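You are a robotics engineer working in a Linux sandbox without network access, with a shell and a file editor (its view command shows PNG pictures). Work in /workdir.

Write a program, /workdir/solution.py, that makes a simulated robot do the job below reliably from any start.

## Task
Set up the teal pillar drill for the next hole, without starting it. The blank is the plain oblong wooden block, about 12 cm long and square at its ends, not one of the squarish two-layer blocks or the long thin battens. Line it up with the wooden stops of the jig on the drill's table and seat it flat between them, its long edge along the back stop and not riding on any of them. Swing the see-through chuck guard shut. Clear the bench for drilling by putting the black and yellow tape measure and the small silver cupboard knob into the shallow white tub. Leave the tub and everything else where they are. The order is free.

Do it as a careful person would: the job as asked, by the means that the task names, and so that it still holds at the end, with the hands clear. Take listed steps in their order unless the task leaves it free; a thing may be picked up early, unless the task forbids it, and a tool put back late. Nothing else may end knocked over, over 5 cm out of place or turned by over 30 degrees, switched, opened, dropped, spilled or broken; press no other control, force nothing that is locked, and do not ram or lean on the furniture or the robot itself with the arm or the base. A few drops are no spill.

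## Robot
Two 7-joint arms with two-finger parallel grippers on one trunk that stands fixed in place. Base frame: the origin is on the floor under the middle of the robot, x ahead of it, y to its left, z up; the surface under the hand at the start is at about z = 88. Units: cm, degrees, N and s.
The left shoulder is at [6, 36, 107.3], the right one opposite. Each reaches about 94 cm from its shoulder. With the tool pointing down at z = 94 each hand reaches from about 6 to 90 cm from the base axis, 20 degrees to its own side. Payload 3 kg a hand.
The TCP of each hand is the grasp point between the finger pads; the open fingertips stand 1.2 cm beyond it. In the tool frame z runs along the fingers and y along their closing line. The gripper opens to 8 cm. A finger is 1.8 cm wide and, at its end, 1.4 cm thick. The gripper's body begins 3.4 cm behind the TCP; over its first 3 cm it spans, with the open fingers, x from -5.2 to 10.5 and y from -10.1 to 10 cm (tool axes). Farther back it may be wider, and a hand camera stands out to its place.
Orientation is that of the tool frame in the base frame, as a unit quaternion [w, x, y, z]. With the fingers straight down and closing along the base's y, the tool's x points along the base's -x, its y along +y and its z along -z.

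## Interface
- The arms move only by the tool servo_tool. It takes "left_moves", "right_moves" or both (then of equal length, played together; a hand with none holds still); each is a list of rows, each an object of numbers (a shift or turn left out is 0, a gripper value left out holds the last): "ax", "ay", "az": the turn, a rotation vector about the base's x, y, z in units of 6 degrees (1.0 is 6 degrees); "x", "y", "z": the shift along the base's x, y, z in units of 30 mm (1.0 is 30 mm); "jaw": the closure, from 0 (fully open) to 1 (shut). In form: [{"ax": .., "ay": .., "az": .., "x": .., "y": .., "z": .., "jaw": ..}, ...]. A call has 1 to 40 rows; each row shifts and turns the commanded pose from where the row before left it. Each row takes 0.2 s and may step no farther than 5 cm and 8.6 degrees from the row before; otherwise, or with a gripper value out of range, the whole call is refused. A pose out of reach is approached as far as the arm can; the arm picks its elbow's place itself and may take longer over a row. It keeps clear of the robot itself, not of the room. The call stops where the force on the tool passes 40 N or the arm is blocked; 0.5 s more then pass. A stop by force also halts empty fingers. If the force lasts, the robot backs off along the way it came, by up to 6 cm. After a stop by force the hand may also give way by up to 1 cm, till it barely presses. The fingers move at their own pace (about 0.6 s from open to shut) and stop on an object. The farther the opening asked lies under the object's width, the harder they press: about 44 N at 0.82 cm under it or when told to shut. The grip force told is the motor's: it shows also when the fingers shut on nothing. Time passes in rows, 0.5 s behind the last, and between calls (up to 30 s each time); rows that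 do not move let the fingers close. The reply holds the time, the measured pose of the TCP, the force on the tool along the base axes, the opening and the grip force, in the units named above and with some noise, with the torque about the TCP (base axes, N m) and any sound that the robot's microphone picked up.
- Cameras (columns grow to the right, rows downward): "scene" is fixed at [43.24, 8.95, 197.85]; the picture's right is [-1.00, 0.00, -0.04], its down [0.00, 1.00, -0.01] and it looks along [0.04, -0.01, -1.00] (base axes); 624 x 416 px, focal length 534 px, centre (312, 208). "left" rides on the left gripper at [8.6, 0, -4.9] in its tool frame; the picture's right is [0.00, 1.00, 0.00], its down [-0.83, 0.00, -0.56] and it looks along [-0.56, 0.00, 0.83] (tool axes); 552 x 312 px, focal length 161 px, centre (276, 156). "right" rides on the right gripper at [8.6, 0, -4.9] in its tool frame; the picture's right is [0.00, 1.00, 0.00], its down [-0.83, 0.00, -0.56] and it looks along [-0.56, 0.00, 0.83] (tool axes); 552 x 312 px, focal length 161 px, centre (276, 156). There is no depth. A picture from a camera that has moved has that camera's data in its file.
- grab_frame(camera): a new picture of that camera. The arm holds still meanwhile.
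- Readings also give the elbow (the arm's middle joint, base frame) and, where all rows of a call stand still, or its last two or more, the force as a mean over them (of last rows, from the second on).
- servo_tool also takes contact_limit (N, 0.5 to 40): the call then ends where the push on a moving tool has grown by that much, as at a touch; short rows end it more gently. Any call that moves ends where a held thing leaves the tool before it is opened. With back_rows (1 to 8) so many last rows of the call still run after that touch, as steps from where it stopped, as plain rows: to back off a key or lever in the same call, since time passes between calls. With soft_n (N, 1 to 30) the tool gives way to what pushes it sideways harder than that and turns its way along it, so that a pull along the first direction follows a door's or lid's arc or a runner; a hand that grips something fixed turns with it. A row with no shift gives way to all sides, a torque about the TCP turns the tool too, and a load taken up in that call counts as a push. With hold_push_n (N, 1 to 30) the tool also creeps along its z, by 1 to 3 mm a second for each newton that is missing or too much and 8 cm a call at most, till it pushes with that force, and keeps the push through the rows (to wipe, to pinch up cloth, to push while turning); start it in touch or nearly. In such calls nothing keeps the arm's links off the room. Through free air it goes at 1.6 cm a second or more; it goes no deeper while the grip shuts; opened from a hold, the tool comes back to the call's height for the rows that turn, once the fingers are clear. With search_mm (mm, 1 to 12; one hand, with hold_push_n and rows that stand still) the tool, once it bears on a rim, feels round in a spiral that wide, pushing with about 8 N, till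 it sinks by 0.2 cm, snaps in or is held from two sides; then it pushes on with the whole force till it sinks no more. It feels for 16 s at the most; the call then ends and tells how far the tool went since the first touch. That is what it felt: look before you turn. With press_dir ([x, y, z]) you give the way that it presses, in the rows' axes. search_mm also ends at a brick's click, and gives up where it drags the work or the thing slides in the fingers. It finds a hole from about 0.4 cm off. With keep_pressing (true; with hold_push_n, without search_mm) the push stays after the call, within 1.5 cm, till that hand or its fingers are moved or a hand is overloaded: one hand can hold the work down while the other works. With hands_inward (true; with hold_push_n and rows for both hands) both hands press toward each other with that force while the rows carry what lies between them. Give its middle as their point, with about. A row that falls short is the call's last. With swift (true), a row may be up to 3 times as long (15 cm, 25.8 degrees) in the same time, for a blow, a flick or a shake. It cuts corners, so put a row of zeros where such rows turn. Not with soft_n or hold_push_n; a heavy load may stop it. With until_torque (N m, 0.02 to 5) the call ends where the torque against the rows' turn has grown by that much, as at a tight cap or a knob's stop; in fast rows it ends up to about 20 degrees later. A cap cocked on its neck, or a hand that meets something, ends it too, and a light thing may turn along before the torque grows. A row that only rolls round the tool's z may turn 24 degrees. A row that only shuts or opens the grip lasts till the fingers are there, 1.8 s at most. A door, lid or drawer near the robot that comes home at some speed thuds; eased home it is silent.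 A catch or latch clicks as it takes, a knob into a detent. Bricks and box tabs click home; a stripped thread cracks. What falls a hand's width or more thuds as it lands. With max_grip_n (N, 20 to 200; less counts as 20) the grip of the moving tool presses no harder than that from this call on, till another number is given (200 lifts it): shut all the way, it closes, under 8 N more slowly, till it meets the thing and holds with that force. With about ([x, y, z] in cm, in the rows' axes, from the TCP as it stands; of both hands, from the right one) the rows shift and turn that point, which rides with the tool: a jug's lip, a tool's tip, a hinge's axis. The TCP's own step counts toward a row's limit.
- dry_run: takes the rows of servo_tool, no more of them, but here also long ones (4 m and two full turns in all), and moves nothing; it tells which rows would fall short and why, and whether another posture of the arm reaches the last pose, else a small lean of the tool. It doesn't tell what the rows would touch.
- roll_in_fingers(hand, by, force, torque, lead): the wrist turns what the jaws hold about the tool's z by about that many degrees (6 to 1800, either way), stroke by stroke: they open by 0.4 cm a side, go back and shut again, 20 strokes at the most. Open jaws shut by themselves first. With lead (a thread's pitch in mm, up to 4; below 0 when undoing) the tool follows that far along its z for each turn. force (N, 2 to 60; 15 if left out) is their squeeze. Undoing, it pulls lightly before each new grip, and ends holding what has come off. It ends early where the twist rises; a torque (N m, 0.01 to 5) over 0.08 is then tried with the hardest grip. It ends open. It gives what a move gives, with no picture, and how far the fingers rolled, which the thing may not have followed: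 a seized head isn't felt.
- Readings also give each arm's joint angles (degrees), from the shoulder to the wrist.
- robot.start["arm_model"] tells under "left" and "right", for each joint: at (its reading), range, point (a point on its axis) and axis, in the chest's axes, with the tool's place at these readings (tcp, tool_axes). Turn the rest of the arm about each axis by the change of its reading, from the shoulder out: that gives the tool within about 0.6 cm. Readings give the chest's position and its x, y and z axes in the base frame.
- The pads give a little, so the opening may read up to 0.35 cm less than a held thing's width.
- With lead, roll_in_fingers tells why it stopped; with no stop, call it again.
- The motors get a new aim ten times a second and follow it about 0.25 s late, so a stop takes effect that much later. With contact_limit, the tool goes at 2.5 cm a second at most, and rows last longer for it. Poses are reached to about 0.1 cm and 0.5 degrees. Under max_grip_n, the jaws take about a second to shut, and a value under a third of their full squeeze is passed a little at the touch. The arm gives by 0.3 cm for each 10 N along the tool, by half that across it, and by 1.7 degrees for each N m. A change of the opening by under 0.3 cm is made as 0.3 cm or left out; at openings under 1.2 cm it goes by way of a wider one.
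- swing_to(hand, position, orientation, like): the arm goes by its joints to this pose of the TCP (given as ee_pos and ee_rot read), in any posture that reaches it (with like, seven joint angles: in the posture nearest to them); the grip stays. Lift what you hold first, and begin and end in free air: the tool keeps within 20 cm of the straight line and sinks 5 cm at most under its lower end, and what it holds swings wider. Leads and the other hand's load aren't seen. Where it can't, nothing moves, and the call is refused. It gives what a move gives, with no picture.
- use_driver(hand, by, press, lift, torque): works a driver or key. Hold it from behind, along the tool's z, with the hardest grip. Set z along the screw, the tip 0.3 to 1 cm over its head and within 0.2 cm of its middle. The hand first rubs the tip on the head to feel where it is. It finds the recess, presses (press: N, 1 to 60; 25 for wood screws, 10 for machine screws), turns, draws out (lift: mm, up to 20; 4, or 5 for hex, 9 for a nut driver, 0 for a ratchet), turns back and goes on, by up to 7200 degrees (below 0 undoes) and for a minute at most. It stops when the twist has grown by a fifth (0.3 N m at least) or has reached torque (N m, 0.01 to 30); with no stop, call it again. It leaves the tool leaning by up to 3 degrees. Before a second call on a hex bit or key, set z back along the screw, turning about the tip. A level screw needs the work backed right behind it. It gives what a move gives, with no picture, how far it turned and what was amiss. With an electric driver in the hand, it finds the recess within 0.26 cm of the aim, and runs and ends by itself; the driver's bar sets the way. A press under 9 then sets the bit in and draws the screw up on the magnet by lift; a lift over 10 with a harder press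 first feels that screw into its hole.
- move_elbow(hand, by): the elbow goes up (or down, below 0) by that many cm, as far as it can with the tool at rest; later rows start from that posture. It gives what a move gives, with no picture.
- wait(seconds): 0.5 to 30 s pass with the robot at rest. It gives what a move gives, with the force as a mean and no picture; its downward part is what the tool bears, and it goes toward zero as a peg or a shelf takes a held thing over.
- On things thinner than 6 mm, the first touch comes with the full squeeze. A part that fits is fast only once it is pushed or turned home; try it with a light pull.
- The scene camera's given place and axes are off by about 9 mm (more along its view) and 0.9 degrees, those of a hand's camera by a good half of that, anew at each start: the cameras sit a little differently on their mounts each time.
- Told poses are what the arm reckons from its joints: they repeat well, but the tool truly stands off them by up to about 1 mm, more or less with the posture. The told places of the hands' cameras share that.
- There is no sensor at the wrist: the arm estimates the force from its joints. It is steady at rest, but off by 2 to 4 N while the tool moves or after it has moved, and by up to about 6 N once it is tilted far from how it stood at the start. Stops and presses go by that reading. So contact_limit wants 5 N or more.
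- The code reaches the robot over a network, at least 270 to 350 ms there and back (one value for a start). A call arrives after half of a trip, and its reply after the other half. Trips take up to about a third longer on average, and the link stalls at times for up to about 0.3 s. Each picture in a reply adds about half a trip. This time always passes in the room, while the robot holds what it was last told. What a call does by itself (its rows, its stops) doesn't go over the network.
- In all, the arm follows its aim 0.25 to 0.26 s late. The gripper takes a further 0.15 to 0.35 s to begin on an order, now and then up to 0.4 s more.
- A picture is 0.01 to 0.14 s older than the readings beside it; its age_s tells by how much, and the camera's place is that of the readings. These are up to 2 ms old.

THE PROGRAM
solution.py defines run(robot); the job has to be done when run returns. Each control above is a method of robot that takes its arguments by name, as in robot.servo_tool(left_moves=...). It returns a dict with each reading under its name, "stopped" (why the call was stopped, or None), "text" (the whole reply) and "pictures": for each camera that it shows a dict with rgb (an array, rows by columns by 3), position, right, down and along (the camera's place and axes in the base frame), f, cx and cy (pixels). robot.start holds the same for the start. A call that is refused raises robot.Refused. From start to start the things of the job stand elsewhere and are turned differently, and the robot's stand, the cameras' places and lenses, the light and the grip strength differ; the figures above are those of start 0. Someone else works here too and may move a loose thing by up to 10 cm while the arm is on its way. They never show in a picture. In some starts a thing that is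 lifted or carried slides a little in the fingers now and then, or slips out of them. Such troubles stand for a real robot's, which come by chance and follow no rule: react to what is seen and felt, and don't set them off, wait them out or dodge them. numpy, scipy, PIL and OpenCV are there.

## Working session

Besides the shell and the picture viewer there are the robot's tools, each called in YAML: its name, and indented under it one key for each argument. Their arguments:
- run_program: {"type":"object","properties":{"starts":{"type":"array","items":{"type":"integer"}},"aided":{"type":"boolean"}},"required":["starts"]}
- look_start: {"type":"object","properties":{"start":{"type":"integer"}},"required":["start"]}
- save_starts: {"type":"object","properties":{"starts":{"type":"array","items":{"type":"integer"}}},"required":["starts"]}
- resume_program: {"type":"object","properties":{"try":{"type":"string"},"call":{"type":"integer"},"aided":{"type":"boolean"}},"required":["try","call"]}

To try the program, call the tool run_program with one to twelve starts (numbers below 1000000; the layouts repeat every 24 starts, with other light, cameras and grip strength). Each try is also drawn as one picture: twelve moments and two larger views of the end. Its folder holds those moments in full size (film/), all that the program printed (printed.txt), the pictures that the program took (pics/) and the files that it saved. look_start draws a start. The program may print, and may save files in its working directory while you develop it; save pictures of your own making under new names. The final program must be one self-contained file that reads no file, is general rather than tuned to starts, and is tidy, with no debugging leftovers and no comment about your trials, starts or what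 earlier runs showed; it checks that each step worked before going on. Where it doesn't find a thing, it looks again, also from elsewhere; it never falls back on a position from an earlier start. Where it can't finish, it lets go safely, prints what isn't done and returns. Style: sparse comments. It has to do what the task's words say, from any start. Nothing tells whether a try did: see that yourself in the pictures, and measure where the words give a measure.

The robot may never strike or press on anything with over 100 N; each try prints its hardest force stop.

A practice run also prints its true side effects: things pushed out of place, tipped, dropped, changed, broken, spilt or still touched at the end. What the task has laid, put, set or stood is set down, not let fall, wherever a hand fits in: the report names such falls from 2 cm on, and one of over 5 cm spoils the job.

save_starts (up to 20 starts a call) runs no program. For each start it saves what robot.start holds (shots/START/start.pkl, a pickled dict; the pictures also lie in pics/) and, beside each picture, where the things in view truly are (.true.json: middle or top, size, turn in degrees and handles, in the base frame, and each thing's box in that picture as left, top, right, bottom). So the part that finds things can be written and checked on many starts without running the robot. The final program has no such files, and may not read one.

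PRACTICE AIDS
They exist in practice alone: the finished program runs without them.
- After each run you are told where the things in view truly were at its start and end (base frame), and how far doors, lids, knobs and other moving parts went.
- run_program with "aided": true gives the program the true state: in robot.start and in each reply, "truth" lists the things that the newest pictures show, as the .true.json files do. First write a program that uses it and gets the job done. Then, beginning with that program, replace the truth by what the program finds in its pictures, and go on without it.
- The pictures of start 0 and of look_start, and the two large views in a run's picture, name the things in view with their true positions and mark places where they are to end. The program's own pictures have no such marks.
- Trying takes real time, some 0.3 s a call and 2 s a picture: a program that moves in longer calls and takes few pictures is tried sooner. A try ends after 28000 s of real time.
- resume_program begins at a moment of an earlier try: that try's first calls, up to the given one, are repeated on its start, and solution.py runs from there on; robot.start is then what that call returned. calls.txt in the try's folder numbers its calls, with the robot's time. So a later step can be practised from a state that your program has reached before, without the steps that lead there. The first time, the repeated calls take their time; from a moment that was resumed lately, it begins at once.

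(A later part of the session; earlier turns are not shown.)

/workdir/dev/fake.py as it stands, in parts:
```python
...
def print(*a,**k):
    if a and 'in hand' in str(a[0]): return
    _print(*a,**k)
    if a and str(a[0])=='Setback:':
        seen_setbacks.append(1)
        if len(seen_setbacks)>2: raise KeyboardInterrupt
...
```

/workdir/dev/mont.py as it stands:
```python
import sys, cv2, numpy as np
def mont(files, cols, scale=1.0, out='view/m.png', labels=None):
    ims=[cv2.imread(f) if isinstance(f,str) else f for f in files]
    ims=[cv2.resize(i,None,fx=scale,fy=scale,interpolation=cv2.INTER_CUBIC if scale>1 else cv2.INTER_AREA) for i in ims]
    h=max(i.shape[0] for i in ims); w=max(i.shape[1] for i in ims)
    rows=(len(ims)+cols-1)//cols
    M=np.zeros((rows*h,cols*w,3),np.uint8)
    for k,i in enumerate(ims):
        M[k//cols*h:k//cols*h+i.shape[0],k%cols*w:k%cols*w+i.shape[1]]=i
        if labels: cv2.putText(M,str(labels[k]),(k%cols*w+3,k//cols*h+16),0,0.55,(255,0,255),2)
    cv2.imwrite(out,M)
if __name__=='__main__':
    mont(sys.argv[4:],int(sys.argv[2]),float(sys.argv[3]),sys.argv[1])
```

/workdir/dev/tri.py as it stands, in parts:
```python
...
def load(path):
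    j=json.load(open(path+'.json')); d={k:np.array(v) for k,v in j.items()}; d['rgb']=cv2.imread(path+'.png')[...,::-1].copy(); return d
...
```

View /workdir/view/m.png

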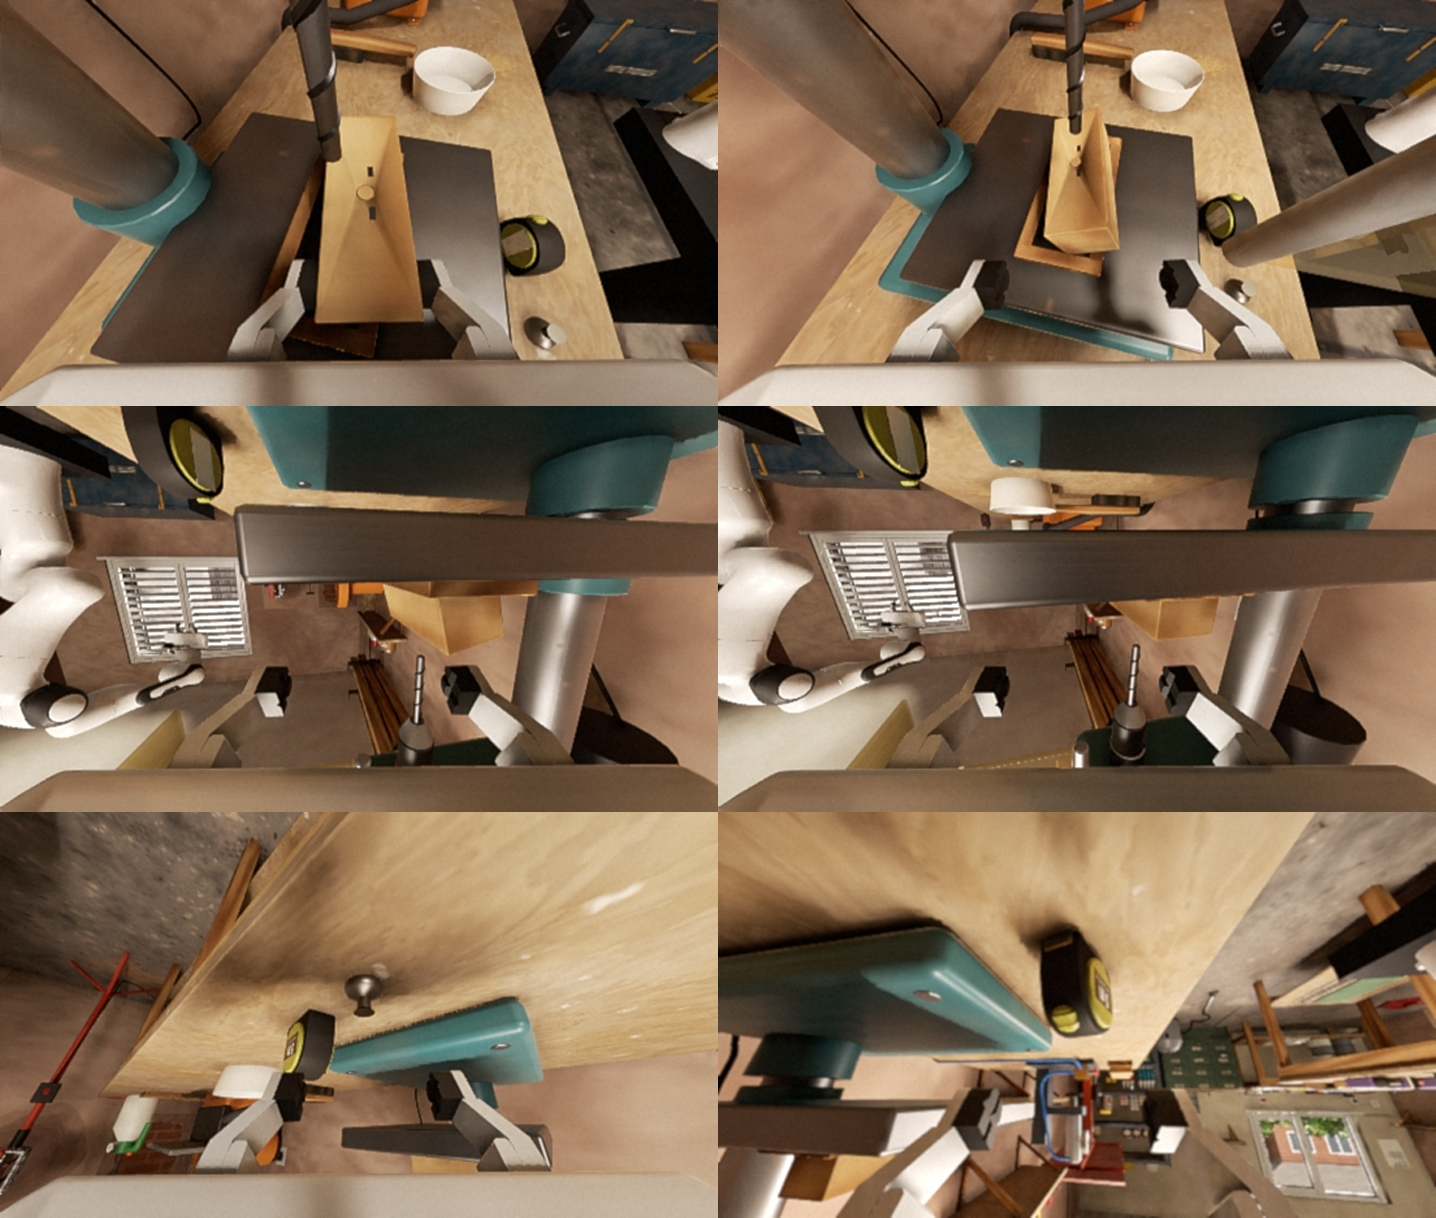

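```bash
cd /workdir && grep -v "swing " runs/012_start4/trace.txt | cut -c1-190 | sed -n '38,200p'
```

```text
   58 servo r [ -0.21  -4.69 105.39] w 4.41/27 F [-1. -3. -4.] lim 5 rows 4  
release right
   59 servo r [ -0.16  -4.68 105.39] w 5.70/0 F [ 0. -3. -3.] lim None rows 3  
   60 servo r [ -0.5   -9.68 108.53] w 5.70/0 F [ 2. -2. -2.] lim None rows 6  
  [10] look r fit 0.86 D[ 0.07  0.04 -0.2 ] |blank a0.87 w0.9 e0.1 |tape a0.86 w0.7 e0.2 |knob a0.75 w0.8 e0.1 g90 0.4s
   62 servo r [ -9.39 -17.66 108.67] w 5.70/0 F [ 2. -2. -3.] lim 14 rows 8  
search knob
search tub
plan knob
pick right knob
   63 servo r [ -9.38 -17.68 108.67] w 6.38/0 F [ 2. -2. -3.] lim None rows 3  
  [11] look rs fit 1.00,0.98 D[ 0.02  0.02 -0.19] |tape a0.85 w0.6 e0.3 |knob a0.60 w0.8 e0.2 |tub a0.82 w0.9 e0.1 g90 1.5s
   71 servo r [-30.18   7.95  98.36] w 6.38/0 F [ 0.  0. -2.] lim 14 rows 1  
   72 servo r [-28.99   7.98  93.88] w 6.38/0 F [-0. -1. -1.] lim 14 rows 4  
  [12] look r fit 0.99 D[-0.    0.02 -0.19] |tape a0.84 w0.3 e0.3 |knob a0.52 w0.8 e0.1 g90 1.3s
   74 servo r [-28.94   7.87  93.93] w 6.38/0 F [-1.  0. -2.] lim 14 rows 1  
   75 servo r [-27.7    7.88  89.57] w 6.38/0 F [ 1.  0. -1.] lim 14 rows 4  
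   76 servo r [-27.74   7.88  89.56] w 0.00/18 F [ 1.  0. -1.] lim None rows 3  
   77 servo r [-27.74   7.88  89.56] w 6.38/0 F [ 1.  0. -1.] lim None rows 3  
   78 servo r [-29.91   8.    98.14] w 6.38/0 F [ 0.  0. -1.] lim 14 rows 6  
Setback: the knob is not properly between the fingers
  [13] look rs fit 1.00,0.98 D[-0.01  0.01 -0.2 ] |tape a0.85 w0.6 e0.2 |knob a0.66 w0.8*[-30.4  13.2  89.4] e0.1 |tub a0.82 w0.9 e0.1 g90 3.4s
search knob
search tub
plan knob
pick right knob
  [14] look rs fit 0.94,0.98 D[-0.02  0.01 -0.18] |tape a0.80 w0.7 e0.1 |knob a0.66 w0.8 e0.1 |tub a0.85 w0.9 e0.1 g90 1.5s
   85 servo r [-30.48  13.19  98.44] w 6.38/0 F [-0. -1. -2.] lim 14 rows 1  
   86 servo r [-30.44  13.22  93.95] w 6.38/0 F [ 0.  0. -1.] lim 14 rows 3  
  [15] look r fit 0.91 D[-0.03  0.01 -0.18] |knob a0.69 w0.8 e0.1 g90 0.6s
   88 servo r [-30.44  13.21  93.94] w 6.38/0 F [-0.  0. -1.] lim 14 rows 1  
   89 servo r [-30.49  13.17  89.45] w 6.38/0 F [ 0. -1. -1.] lim 14 rows 3  
   90 servo r [-30.42  13.15  89.47] w 3.19/27 F [ 0. -0. -1.] lim None rows 3  
   91 servo r [-30.49  13.17  93.94] w 3.19/27 F [-2.  0. -3.] lim None rows 5  
put right
  [16] look rs fit 0.90,0.99 D[-0.01  0.01 -0.11] |tape a0.71 w0.9 e0.1 |tub a0.70 w0.4 e0.1 g90 1.6s
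  100 servo r [-18.73 -35.6   93.62] w 3.19/26 F [-1. -1. -0.] lim 7 rows 6  
  101 servo r [-18.73 -35.63  90.63] w 3.19/27 F [-0. -1. -1.] lim 6 rows 13  
release right
  102 servo r [-18.75 -35.61  90.63] w 4.71/0 F [-0. -1. -1.] lim None rows 3  
  103 servo r [-18.73 -35.62  97.69] w 4.71/0 F [-1. -1. -2.] lim None rows 8  
  [17] look r fit 0.90 D[-0.01  0.01 -0.07] |tape a0.78 w0.3 e0.2 |knob a0.55 w0.8 e0.3 |tub a0.53 w0.5 e0.1 g90 1.3s
search tape
search tub
plan tape
pick right tape
  105 servo r [-18.77 -35.58  97.71] w 6.19/0 F [-1. -0. -1.] lim None rows 3  
  [18] look rs fit 0.96,0.99 D[-0.01  0.03 -0.07] |tape a0.68 w0.9 e0.4 |knob a0.73 w0.6 e0.1 |tub a0.85 w0.9 e0.2 g90 1.6s
  109 servo r [-24.4   -4.3  101.05] w 6.19/0 F [-0. -1. -3.] lim 14 rows 1  
  110 servo r [-23.13  -3.28  96.87] w 6.19/0 F [-0. -2. -1.] lim 14 rows 3  
  [19] look r fit 0.97 D[-0.    0.03 -0.09] |tape a0.73 w0.9 e0.4 g90 0.7s
  112 servo r [-23.28  -3.2   96.87] w 6.19/0 F [ 1. -1. -1.] lim 14 rows 1  
  113 servo r [-22.21  -2.2   92.63] w 6.19/0 F [ 1. -2. -2.] lim 14 rows 4  
  114 servo r [-22.17  -2.14  92.69] w 3.19/27 F [ 1. -2.  0.] lim None rows 3  
  115 servo r [-22.2   -2.14  97.03] w 3.19/27 F [-1. -0. -5.] lim None rows 5  
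put right
  [20] look rs fit 0.93,1.00 D[-0.01  0.04 -0.05] |knob a0.56 w0.8 e0.3 |tub a0.51 w1.2*[-18.  -39.2  90.8] e0.2 g90 1.8s
  121 servo r [-17.3  -40.78  95.96] w 3.19/27 F [ 0. -1. -5.] lim 7 rows 7  
  122 servo r [-17.24 -40.59  93.03] w 3.19/26 F [ 0.  1. -4.] lim 6 rows 14 stopped in row 14 (right hand): the force on the tool changed by as much as was asked; the commanded pose now lie
release right
  123 servo r [-17.23 -40.58  93.04] w 4.48/0 F [ 0.  1. -1.] lim None rows 3  
  124 servo r [-19.23 -42.23  99.59] w 4.48/0 F [ 2.  1. -4.] lim None rows 8  
  [21] look r fit 0.96 D[-0.01  0.04 -0.03] |tape a0.84 w0.8 e0.3 |knob a0.59 w0.8 e0.3 |tub a0.52 w0.9 e0.1 g90 0.8s
swing_guard
park right
  129 servo l [-65.23  57.35 129.67] w 0.00/20 F [-1.  1. -1.] lim None rows 3  
  133 servo l [ -9.8   -0.96 119.45] w 0.00/21 F [-4. -2.  0.] lim 12 rows 33  ['click', 'heard: click']
  134 servo l [-13.63  -0.9  122.68] w 0.00/21 F [-2. -1. -2.] lim None rows 4  
  [22] look ls fit 0.99,0.99 D[ 0.    0.03 -0.05] |blank a0.87 w0.9*[ -0.   -0.  104.2] e0.2 |tape a0.81 w0.8 e0.3 |knob a0.66 w0.7 e0.3 |tub a0.88 w0.9 e0.1 g0 1.6s
let_go
park left
  [23] look s fit 1.00 D[ 0.    0.03 -0.05] |tape a0.80 w0.8 e0.3 |knob a0.61 w0.7 e0.3 |tub a0.83 w0.9 e0.1 g0 1.0s
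The drill is set up.
```

```bash
cd /workdir && cut -c1-190 runs/012_start6/trace.txt | awk '/plan blank/{f=1} f' | grep -v "^search" | head -150
```

```text
plan blank
pick right blank
park left
   24 swing l [-27.3   -2.29 113.14] w 7.99/0 F [1. 2. 0.] dq 1  
   25 swing l [-33.54   3.63 111.75] w 7.99/0 F [-0.  1.  1.] dq 3  
   26 swing l [-35.     9.55 113.66] w 7.99/0 F [-2.  1. -0.] dq 1  
   27 swing l [-37.84  30.42 123.  ] w 7.99/0 F [-1. -1.  0.] dq 1  
   28 swing l [-50.57  47.9  128.34] w 7.99/0 F [-1. -1. -1.] dq 1  
   29 swing l [-70.02  57.73 129.62] w 7.99/0 F [ 1.  0. -0.] dq 3  
   30 servo r [-70.67 -87.07 129.65] w 7.39/0 F [-1.  1. -0.] lim None rows 3  
   31 swing r [-40.97 -86.29 124.16] w 7.39/0 F [ 0.  1. -0.] dq 2  
   32 swing r [-15.02 -64.94 113.33] w 7.39/0 F [-0.  1.  0.] dq 1  
   33 swing r [ -5.69 -31.83  98.61] w 7.39/0 F [-0.  1.  0.] dq 0  
  [4] look rs fit 0.99,1.00 D[-0.01  0.11  0.33] |blank a0.87 w0.9 e0.0 |tape a0.72 w0.8 e0.2 |knob a0.79 w0.8 e0.1 |tub a0.81 w0.5 e0.2 g90 1.6s
   36 servo r [ -5.75 -31.69  98.62] w 7.39/0 F [-0.  1.  0.] lim 14 rows 1  
   37 servo r [ -5.45 -29.48  94.62] w 7.39/0 F [-0.  0.  1.] lim 14 rows 3  
  [5] look r fit 0.96 D[-0.01  0.12  0.31] |blank a0.86 w0.9 e0.1 g90 0.6s
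   39 servo r [ -5.4  -29.66  94.7 ] w 7.39/0 F [-0.  2.  1.] lim 14 rows 1  
   40 servo r [ -5.17 -27.26  90.86] w 7.39/0 F [-1.  0.  0.] lim 14 rows 4  
   41 servo r [ -5.16 -27.26  90.82] w 4.39/37 F [-1.  0.  1.] lim None rows 3  
   42 servo r [ -5.12 -27.26  95.29] w 4.39/37 F [-1.  2. -1.] lim None rows 5  
put right
   43 swing r [-23.15 -23.52  95.17] w 4.39/37 F [ 1.  1. -1.] dq 1  
   44 swing r [-23.44 -26.51  96.45] w 4.39/37 F [-1.  0. -2.] dq 1  
   45 swing r [-23.93 -28.06  97.12] w 4.39/37 F [-1.  1. -2.] dq 1  
   46 swing r [-24.5  -23.06  94.8 ] w 4.39/37 F [-0.  0. -2.] dq 1  
  [6] look rs fit 0.97,1.00 D[-0.    0.15  0.3 ] |tape a0.67 w0.8 e0.2 |knob a0.84 w0.8 e0.1 |tub a0.87 w1.1 e0.2 g90 1.6s
   49 servo r [-24.53 -23.1   93.76] w 4.39/37 F [-1.  0. -2.] lim 7 rows 3  
   50 servo r [-24.55 -23.12  90.82] w 4.39/37 F [-1.  1.  0.] lim 6 rows 14 stopped in row 14 (right hand): the force on the tool changed by as much as was asked; the commanded pose now lie
release right
   51 servo r [-24.55 -23.12  90.82] w 5.71/0 F [-1.  1.  0.] lim None rows 3  
   52 servo r [-25.14 -19.65  96.85] w 5.71/0 F [-0. -0. -1.] lim None rows 8  
  [7] look r fit 0.96 D[0.   0.17 0.29] |blank a0.80 w0.9 e0.1 g90 0.7s
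nudge
plan blank
pick left blank
park right
   54 swing r [-23.49 -57.41 110.87] w 5.71/0 F [-1.  1. -1.] dq 2  
   55 swing r [-44.06 -82.8  121.83] w 5.71/0 F [-1.  0. -1.] dq 1  
   56 swing r [-70.65 -87.1  129.62] w 5.71/0 F [ 0.  0. -1.] dq 2  
   57 servo l [-69.99  57.59 129.62] w 7.39/0 F [-2.  0.  0.] lim None rows 3  
   58 swing l [-31.23  41.86 109.53] w 7.39/0 F [-2.  0. -0.] dq 4  
   59 swing l [-24.39   1.55  97.1 ] w 7.39/0 F [-1.  0. -1.] dq 2  
   60 swing l [-26.44 -12.18  98.37] w 7.39/0 F [-1. -0. -1.] dq 2  
   61 swing l [-26.15 -14.29  95.86] w 7.39/0 F [-1.  1.  0.] dq 1  
  [8] look ls fit 0.94,0.99 D[0.02 0.15 0.29] |blank a0.67 w0.9 e0.2 |tub a0.75 w0.5 e0.4 g90 1.6s
   64 servo l [-26.07 -14.07  95.85] w 7.39/0 F [-0.  0. -0.] lim 14 rows 1  
   65 servo l [-25.35 -17.89  93.45] w 7.39/0 F [-1.  0.  1.] lim 14 rows 4  
  [9] look l fit 0.88 D[0.04 0.14 0.29] |blank a0.78 w0.9 e0.1 |tub a0.78 w0.5 e0.4 g90 0.6s
   67 servo l [-25.51 -18.01  93.53] w 7.39/0 F [-1. -0. -1.] lim 14 rows 1  
   68 servo l [-24.75 -21.79  91.2 ] w 7.39/0 F [-2.  0. -0.] lim 14 rows 4  
   69 servo l [-24.79 -21.81  91.18] w 4.39/37 F [-0. -0. -1.] lim None rows 3  
Setback: the blank slipped out of the fingers
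  [10] look ls fit 1.00,1.00 D[0.04 0.14 0.28] |blank a0.78 w0.6 e0.2 |tape a0.66 w0.6 e0.2 |tub a0.88 w0.9 e0.2 g90 1.6s
nudge
plan blank
pick left blank
   73 servo l [-24.73 -21.82  95.68] w 7.39/0 F [-1. -1. -0.] lim None rows 3  
   74 swing l [-25.96 -14.08  95.47] w 7.39/0 F [-0. -0. -2.] dq 0  
  [11] look ls fit 0.98,0.97 D[0.04 0.13 0.28] |blank a0.70 w0.9 e0.2 |tub a0.79 w0.6 e0.3 g90 1.5s
   77 servo l [-26.08 -13.74  95.42] w 7.39/0 F [-1. -1. -1.] lim 14 rows 1  
   78 servo l [-25.34 -17.69  93.22] w 7.39/0 F [-1. -0. -2.] lim 14 rows 4  
  [12] look l fit 0.94 D[0.05 0.13 0.27] |blank a0.71 w0.9 e0.0 |tub a0.79 w0.5 e0.3 g90 0.6s
   80 servo l [-25.39 -17.82  93.32] w 7.39/0 F [-0.  1. -1.] lim 14 rows 1  
   81 servo l [-24.6  -21.89  91.2 ] w 7.39/0 F [-1. -0. -2.] lim 14 rows 4  
   82 servo l [-24.6 -21.9  91.2] w 4.39/37 F [-1. -1. -2.] lim None rows 3  
   83 servo l [-24.58 -21.76  95.73] w 4.39/36 F [-1. -0. -2.] lim None rows 6  
insert left
   84 swing l [-24.79 -21.56  95.37] w 4.39/37 F [-1.  0. -2.] dq 1  
   85 swing l [-23.65 -19.42  96.44] w 4.39/36 F [-2.  1. -3.] dq 1  
   86 swing l [-25.65 -18.18  96.09] w 4.39/37 F [ 1. -0. -2.] dq 0  
   87 swing l [-29.89 -14.66  97.03] w 4.39/37 F [-2. -0. -3.] dq 1  
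   88 swing l [-32.33   0.02 102.88] w 4.39/37 F [ 0. -2. -2.] dq 1  
   89 swing l [-28.75   1.42 104.07] w 4.39/36 F [-2. -1. -2.] dq 2  
   90 swing l [-28.38  17.13 108.1 ] w 4.39/37 F [-2. -2. -2.] dq 0  
   91 swing l [-28.71  19.53 112.54] w 4.39/37 F [-1. -1. -2.] dq 3  
   92 swing l [-37.47  11.24 108.21] w 4.39/37 F [-1. -2. -3.] dq 3  
   93 swing l [-19.1   14.95 108.03] w 4.39/37 F [-2. -1. -2.] dq 3  
   94 swing l [-14.72  13.1  109.31] w 4.39/37 F [-2. -1. -2.] dq 1  
   95 swing l [-13.01  12.43 108.65] w 4.39/37 F [-1. -0. -2.] dq 0  
   96 swing l [-12.48  13.   108.78] w 4.39/37 F [-2. -0. -2.] dq 0  
   97 swing l [-11.77  13.1  109.12] w 4.39/37 F [-1. -1. -3.] dq 0  
   98 swing l [ -9.64  15.13 108.79] w 4.39/37 F [-2. -1. -2.] dq 2  
   99 swing l [ -9.18  16.93 108.53] w 4.39/37 F [-0. -0. -1.] dq 3  
  [13] hand l D[0.06 0.11 0.23] share 1.00 step [-0.11  0.08 -0.2  -0.03 -0.1   0.21] at [ -9.04  13.04 107.34] up [0.002 0.07 ] true [ -9.1  13.2 107.5] tilt 4 0.6s
  101 servo l [ -6.25  12.95 107.94] w 4.39/36 F [-1.  0. -2.] lim 14 rows 4  
  [14] hand l D[0.06 0.11 0.21] share 0.95 step [ 0.04  0.02 -0.01 -0.02 -0.06  0.03] at [ -6.08   9.03 106.74] up [0.002 0.069] true [ -6.1   9.1 106.9] tilt 4 0.5s
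  103 servo l [ -0.35   3.91 107.17] w 4.39/38 F [-2. -0. -1.] lim 14 rows 8  
  [15] hand l D[0.07 0.1  0.2 ] share 0.92 step [-0.02 -0.02  0.03 -0.02 -0.1   0.02] at [ -0.19   0.   106.  ] up [0.005 0.069] true [ -0.2   0.2 106.2] tilt 4 1.0s
  105 servo l [ -0.25   3.87 107.05] w 4.39/37 F [-2. -1. -1.] lim 10 rows 1  
  106 servo l [ -0.16   3.89 105.41] w 4.39/37 F [-0. -1. -0.] lim 7 rows 9  
  [16] hand l D[0.07 0.09 0.17] share 0.98 step [-0.11  0.01 -0.01  0.04  0.14 -0.04] at [ -0.03   0.1  104.22] up [0.001 0.071] true [ -0.1   0.1 104.4] tilt 4 0.3s
  108 servo l [ -0.03   3.87 105.37] w 4.39/37 F [-3. -2. -1.] lim 5 rows 4  
release left
  109 servo l [  0.09   3.91 105.41] w 5.71/0 F [-1. -1. -1.] lim None rows 3  
  110 servo l [ -0.25   8.7  108.5 ] w 5.71/0 F [-0.  0. -0.] lim None rows 6  
  [17] look l fit 0.91 D[0.07 0.08 0.16] |blank a0.86 w0.9*[  0.1   0.1 104.2] e0.2 |tape a0.63 w0.3 e0.2 |knob a0.70 w0.8 e0.2 |tub a0.69 w0.9 e0.3 g90 0.5s
  112 servo l [ -9.27  16.91 108.56] w 5.71/0 F [-1. -1.  0.] lim 14 rows 9  
plan knob
pick right knob
park left
  113 swing l [-11.72  17.66 109.34] w 5.71/0 F [-1. -2. -2.] dq 2  
  114 swing l [-13.6   20.27 110.  ] w 5.71/0 F [ 1. -1. -3.] dq 1  
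  115 swing l [-15.53  23.54 110.85] w 5.71/0 F [-1. -1. -1.] dq 2  
  116 swing l [-20.28  31.13 112.9 ] w 5.71/0 F [-2. -2. -0.] dq 2  
  117 swing l [-40.95  53.67 120.14] w 5.71/0 F [-0.  1. -1.] dq 0  
  118 swing l [-70.26  57.45 129.61] w 5.71/0 F [-1.  1. -1.] dq 1  
  119 servo r [-70.57 -87.27 129.58] w 6.40/0 F [0. 1. 0.] lim None rows 3  
  120 swing r [-43.88 -71.14 138.9 ] w 6.40/0 F [-1.  2. -1.] dq 2  
  121 swing r [-25.62 -40.54 131.97] w 6.40/0 F [-1.  0. -1.] dq 12  
  122 swing r [-25.29  -9.   109.8 ] w 6.40/0 F [-1.  1. -1.] dq 1  
  123 swing r [-30.23   4.86  98.23] w 6.40/0 F [-2.  0. -1.] dq 1  
  [18] look rs fit 1.00,1.00 D[0.06 0.09 0.16] |tape a0.75 w0.5 e0.2 |knob a0.58 w0.8 e0.1 |tub a0.84 w1.1 e0.3 g90 1.5s
  126 servo r [-30.45   5.23  98.32] w 6.40/0 F [-0.  1.  0.] lim 14 rows 1  
  127 servo r [-29.33   4.99  93.9 ] w 6.40/0 F [-1.  1.  0.] lim 14 rows 4  
  [19] look r fit 0.99 D[0.05 0.09 0.17] |tape a0.58 w0.6 e0.4 |knob a0.47 w0.8 e0.2 g90 1.3s
  129 servo r [-29.33   5.03  93.91] w 6.40/0 F [-1.  1.  0.] lim 14 rows 1  
  130 servo r [-28.19   4.99  89.56] w 6.40/0 F [0. 2. 0.] lim 14 rows 3  
  131 servo r [-28.2    4.99  89.59] w 3.07/35 F [-1.  0.  1.] lim None rows 3  
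  132 servo r [-28.23   4.92  93.99] w 3.07/34 F [-1.  1. -2.] lim None rows 5  
put right
  133 swing r [-28.12  -2.07  93.85] w 3.07/35 F [-2.  0. -1.] dq 1  
  134 swing r [-26.42  -8.49  93.9 ] w 3.07/35 F [-2.  2. -2.] dq 0  
  135 swing r [-22.08 -22.4   93.84] w 3.07/35 F [-1.  2. -0.] dq 1  
  136 swing r [-19.25 -31.44  97.54] w 3.04/34 F [-1.  1. -1.] dq 1  
  137 swing r [-18.01 -34.13  99.41] w 3.04/34 F [-0.  1. -2.] dq 1  
  138 swing r [-18.04 -41.35  98.4 ] w 3.04/34 F [-1.  2. -1.] dq 2  
  [20] look rs fit 0.59,1.00 D[0.05 0.09 0.17] |tape a0.70 w0.8 e0.1 |tub a0.85 w0.7 e0.2 g90 1.4s
  141 servo r [-17.81 -41.51  94.07] w 3.04/34 F [-0.  1. -1.] lim 7 rows 6  
  142 servo r [-17.71 -41.51  91.11] w 3.04/34 F [-0.  1. -1.] lim 6 rows 13  
release right
  143 servo r [-17.72 -41.51  91.07] w 4.65/0 F [-0.  1. -0.] lim None rows 3  
  144 servo r [-19.74 -41.67  97.82] w 4.65/0 F [-1.  1. -2.] lim None rows 8  
  [21] look r fit 0.64 D[0.05 0.09 0.17] |knob a0.71 w0.3 e0.1 |tub a0.86 w0.7 e0.2 g90 0.6s
plan tape
pick right tape
  146 servo r [-19.72 -41.67  97.82] w 6.14/0 F [-1.  2. -1.] lim None rows 3  
  147 swing r [-23.36  -4.76 101.08] w 6.14/0 F [-1.  1.  0.] dq 0  
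  [22] look rs fit 0.88,1.00 D[0.06 0.11 0.16] |blank a0.86 w0.5*[  0.2   0.1 105.4] e1.2 |tape a0.72 w0.8 e0.2 |knob a0.74 w0.8 e0.2 |tub a0.93 w0.9 e0.2 g90 1.5s
  150 servo r [-23.47  -4.47 101.09] w 6.14/0 F [-0.  1. -1.] lim 14 rows 1  
  151 servo r [-22.05  -3.94  96.78] w 6.14/0 F [-2.  1. -0.] lim 14 rows 4  
  [23] look r fit 0.98 D[0.06 0.1  0.14] |tape a0.73 w0.8 e0.3 g90 0.6s
  153 servo r [-22.04  -3.94  96.91] w 6.14/0 F [-1.  1. -0.] lim 14 rows 1  
  154 servo r [-20.56  -3.22  92.63] w 6.14/0 F [ 0.  1. -1.] lim 14 rows 4  
  155 servo r [-20.55  -3.25  92.61] w 3.20/37 F [ 1.  1. -1.] lim None rows 3  
  156 servo r [-20.7   -3.13  97.13] w 3.20/37 F [-2.  1. -4.] lim None rows 6  
put right
  157 swing r [-19.72 -13.67  96.61] w 3.20/37 F [ 0.  1. -2.] dq 1  
  158 swing r [-17.12 -25.24  96.43] w 3.20/37 F [-0.  1. -3.] dq 1  
  159 swing r [-13.39 -32.06 102.12] w 3.20/36 F [-1.  0. -3.] dq 1  
```

```bash
cd /workdir && cut -c1-220 runs/012_start6/trace.txt | awk '/\[23\] look/{f=1} f' | grep -v "swing "; python - <<'E'
import json
L=json.load(open('runs/012_start6/looks.json'))
for i in range(22,len(L)):
    print(i,L[i]['pics'])
E
ls runs/012_start6/pics | grep png | tail -16 | tr '\n' ' '
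```

```text
  [23] look r fit 0.98 D[0.06 0.1  0.14] |tape a0.73 w0.8 e0.3 g90 0.6s
  153 servo r [-22.04  -3.94  96.91] w 6.14/0 F [-1.  1. -0.] lim 14 rows 1  
  154 servo r [-20.56  -3.22  92.63] w 6.14/0 F [ 0.  1. -1.] lim 14 rows 4  
  155 servo r [-20.55  -3.25  92.61] w 3.20/37 F [ 1.  1. -1.] lim None rows 3  
  156 servo r [-20.7   -3.13  97.13] w 3.20/37 F [-2.  1. -4.] lim None rows 6  
put right
  [24] look rs fit 0.91,1.00 D[0.06 0.11 0.16] |knob a0.58 w1.6*[-17.3 -41.1  89.8] e0.1 |tub a0.56 w1.3*[-14.7 -41.6  90.8] e0.5 g90 3.3s
  163 servo r [-13.02 -43.06  95.99] w 3.20/37 F [-1.  1. -3.] lim 7 rows 7  
  164 servo r [-12.97 -43.04  93.02] w 3.20/37 F [-0.  1. -2.] lim 6 rows 14 stopped in row 14 (right hand): the force on the tool changed by as much as was asked; the commanded pose now lies on the row's line, as far al
release right
  165 servo r [-12.97 -43.03  93.03] w 4.49/0 F [-1.  1.  0.] lim None rows 3  
  166 servo r [-14.3  -45.03  99.56] w 4.49/0 F [-1.  1. -0.] lim None rows 8  
! look 25: blank off 14.7
  [25] look r fit 0.86 D[0.06 0.11 0.18] |blank a0.73 w0.6*[  1.4 -14.7 104.2] e14.7 |tape a0.79 w0.6 e0.1 |knob a0.67 w0.8 e0.2 |tub a0.40 w0.8 e0.2 g90 1.5s
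search blank
nudge
plan blank
pick left blank
park right
  171 servo l [-70.15  57.49 129.63] w 7.39/0 F [-1.  0. -1.] lim None rows 3  
  [26] look ls fit 0.74,0.99 D[0.06 0.11 0.18] |blank a0.78 w0.7*[ -0.2  -0.  104.2] e0.1 |tape a0.74 w1.4 e0.1 |knob a0.73 w1.5 e0.2 |tub a0.86 w1.9 e0.2 g90 3.8s
  183 servo l [ -9.35  -9.82 109.44] w 7.39/0 F [ 0.  2. -1.] lim 14 rows 1  
Setback: the blank is not where it was
  [27] look ls fit 0.99,0.99 D[0.06 0.09 0.16] |blank a0.75 w0.8*[  0.    0.1 104.2] e0.1 |tape a0.71 w1.4 e0.1 |knob a0.73 w1.5 e0.3 |tub a0.85 w1.9 e0.2 g90 1.5s
swing_guard
  186 servo l [ -9.35  -9.8  109.44] w 0.00/28 F [ 0.  2. -1.] lim None rows 3  
  198 servo l [ -9.78  -0.88 119.6 ] w 0.00/28 F [-2.  2. -1.] lim 12 rows 33  ['click', 'heard: click']
  199 servo l [-13.57  -0.96 122.67] w 0.00/28 F [ 0.  1. -0.] lim None rows 4  
  [28] look ls fit 0.98,0.98 D[0.06 0.06 0.12] |blank a0.84 w0.9*[ -0.    0.1 104.2] e0.1 |tape a0.77 w0.8 e0.2 |knob a0.75 w0.8 e0.3 |tub a0.92 w0.9 e0.1 g0 1.5s
let_go
park left
  [29] look s fit 0.99 D[0.06 0.06 0.12] |tape a0.70 w0.8 e0.2 |knob a0.74 w0.8 e0.3 |tub a0.91 w0.9 e0.1 g0 1.0s
The drill is set up.
22 [[148, 'right'], [149, 'scene']]
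23 [[152, 'right']]
24 [[161, 'right'], [162, 'scene']]
25 [[167, 'right']]
26 [[181, 'left'], [182, 'scene']]
27 [[184, 'left'], [185, 'scene']]
28 [[200, 'left'], [201, 'scene']]
29 [[207, 'scene']]
165_right.png 166_scene.png 171_right.png 175_right.png 176_scene.png 179_right.png 189_right.png 190_scene.png 195_right.png 211_left.png 212_scene.png 214_left.png 215_scene.png 231_left.png 232_scene.png 238_scene.png 
```

```bash
cd /workdir && P=runs/012_start6/pics; python dev/mont.py view/m.png 2 1.3 $P/175_right.png $P/195_right.png  && echo ok
```

```text
ok
```

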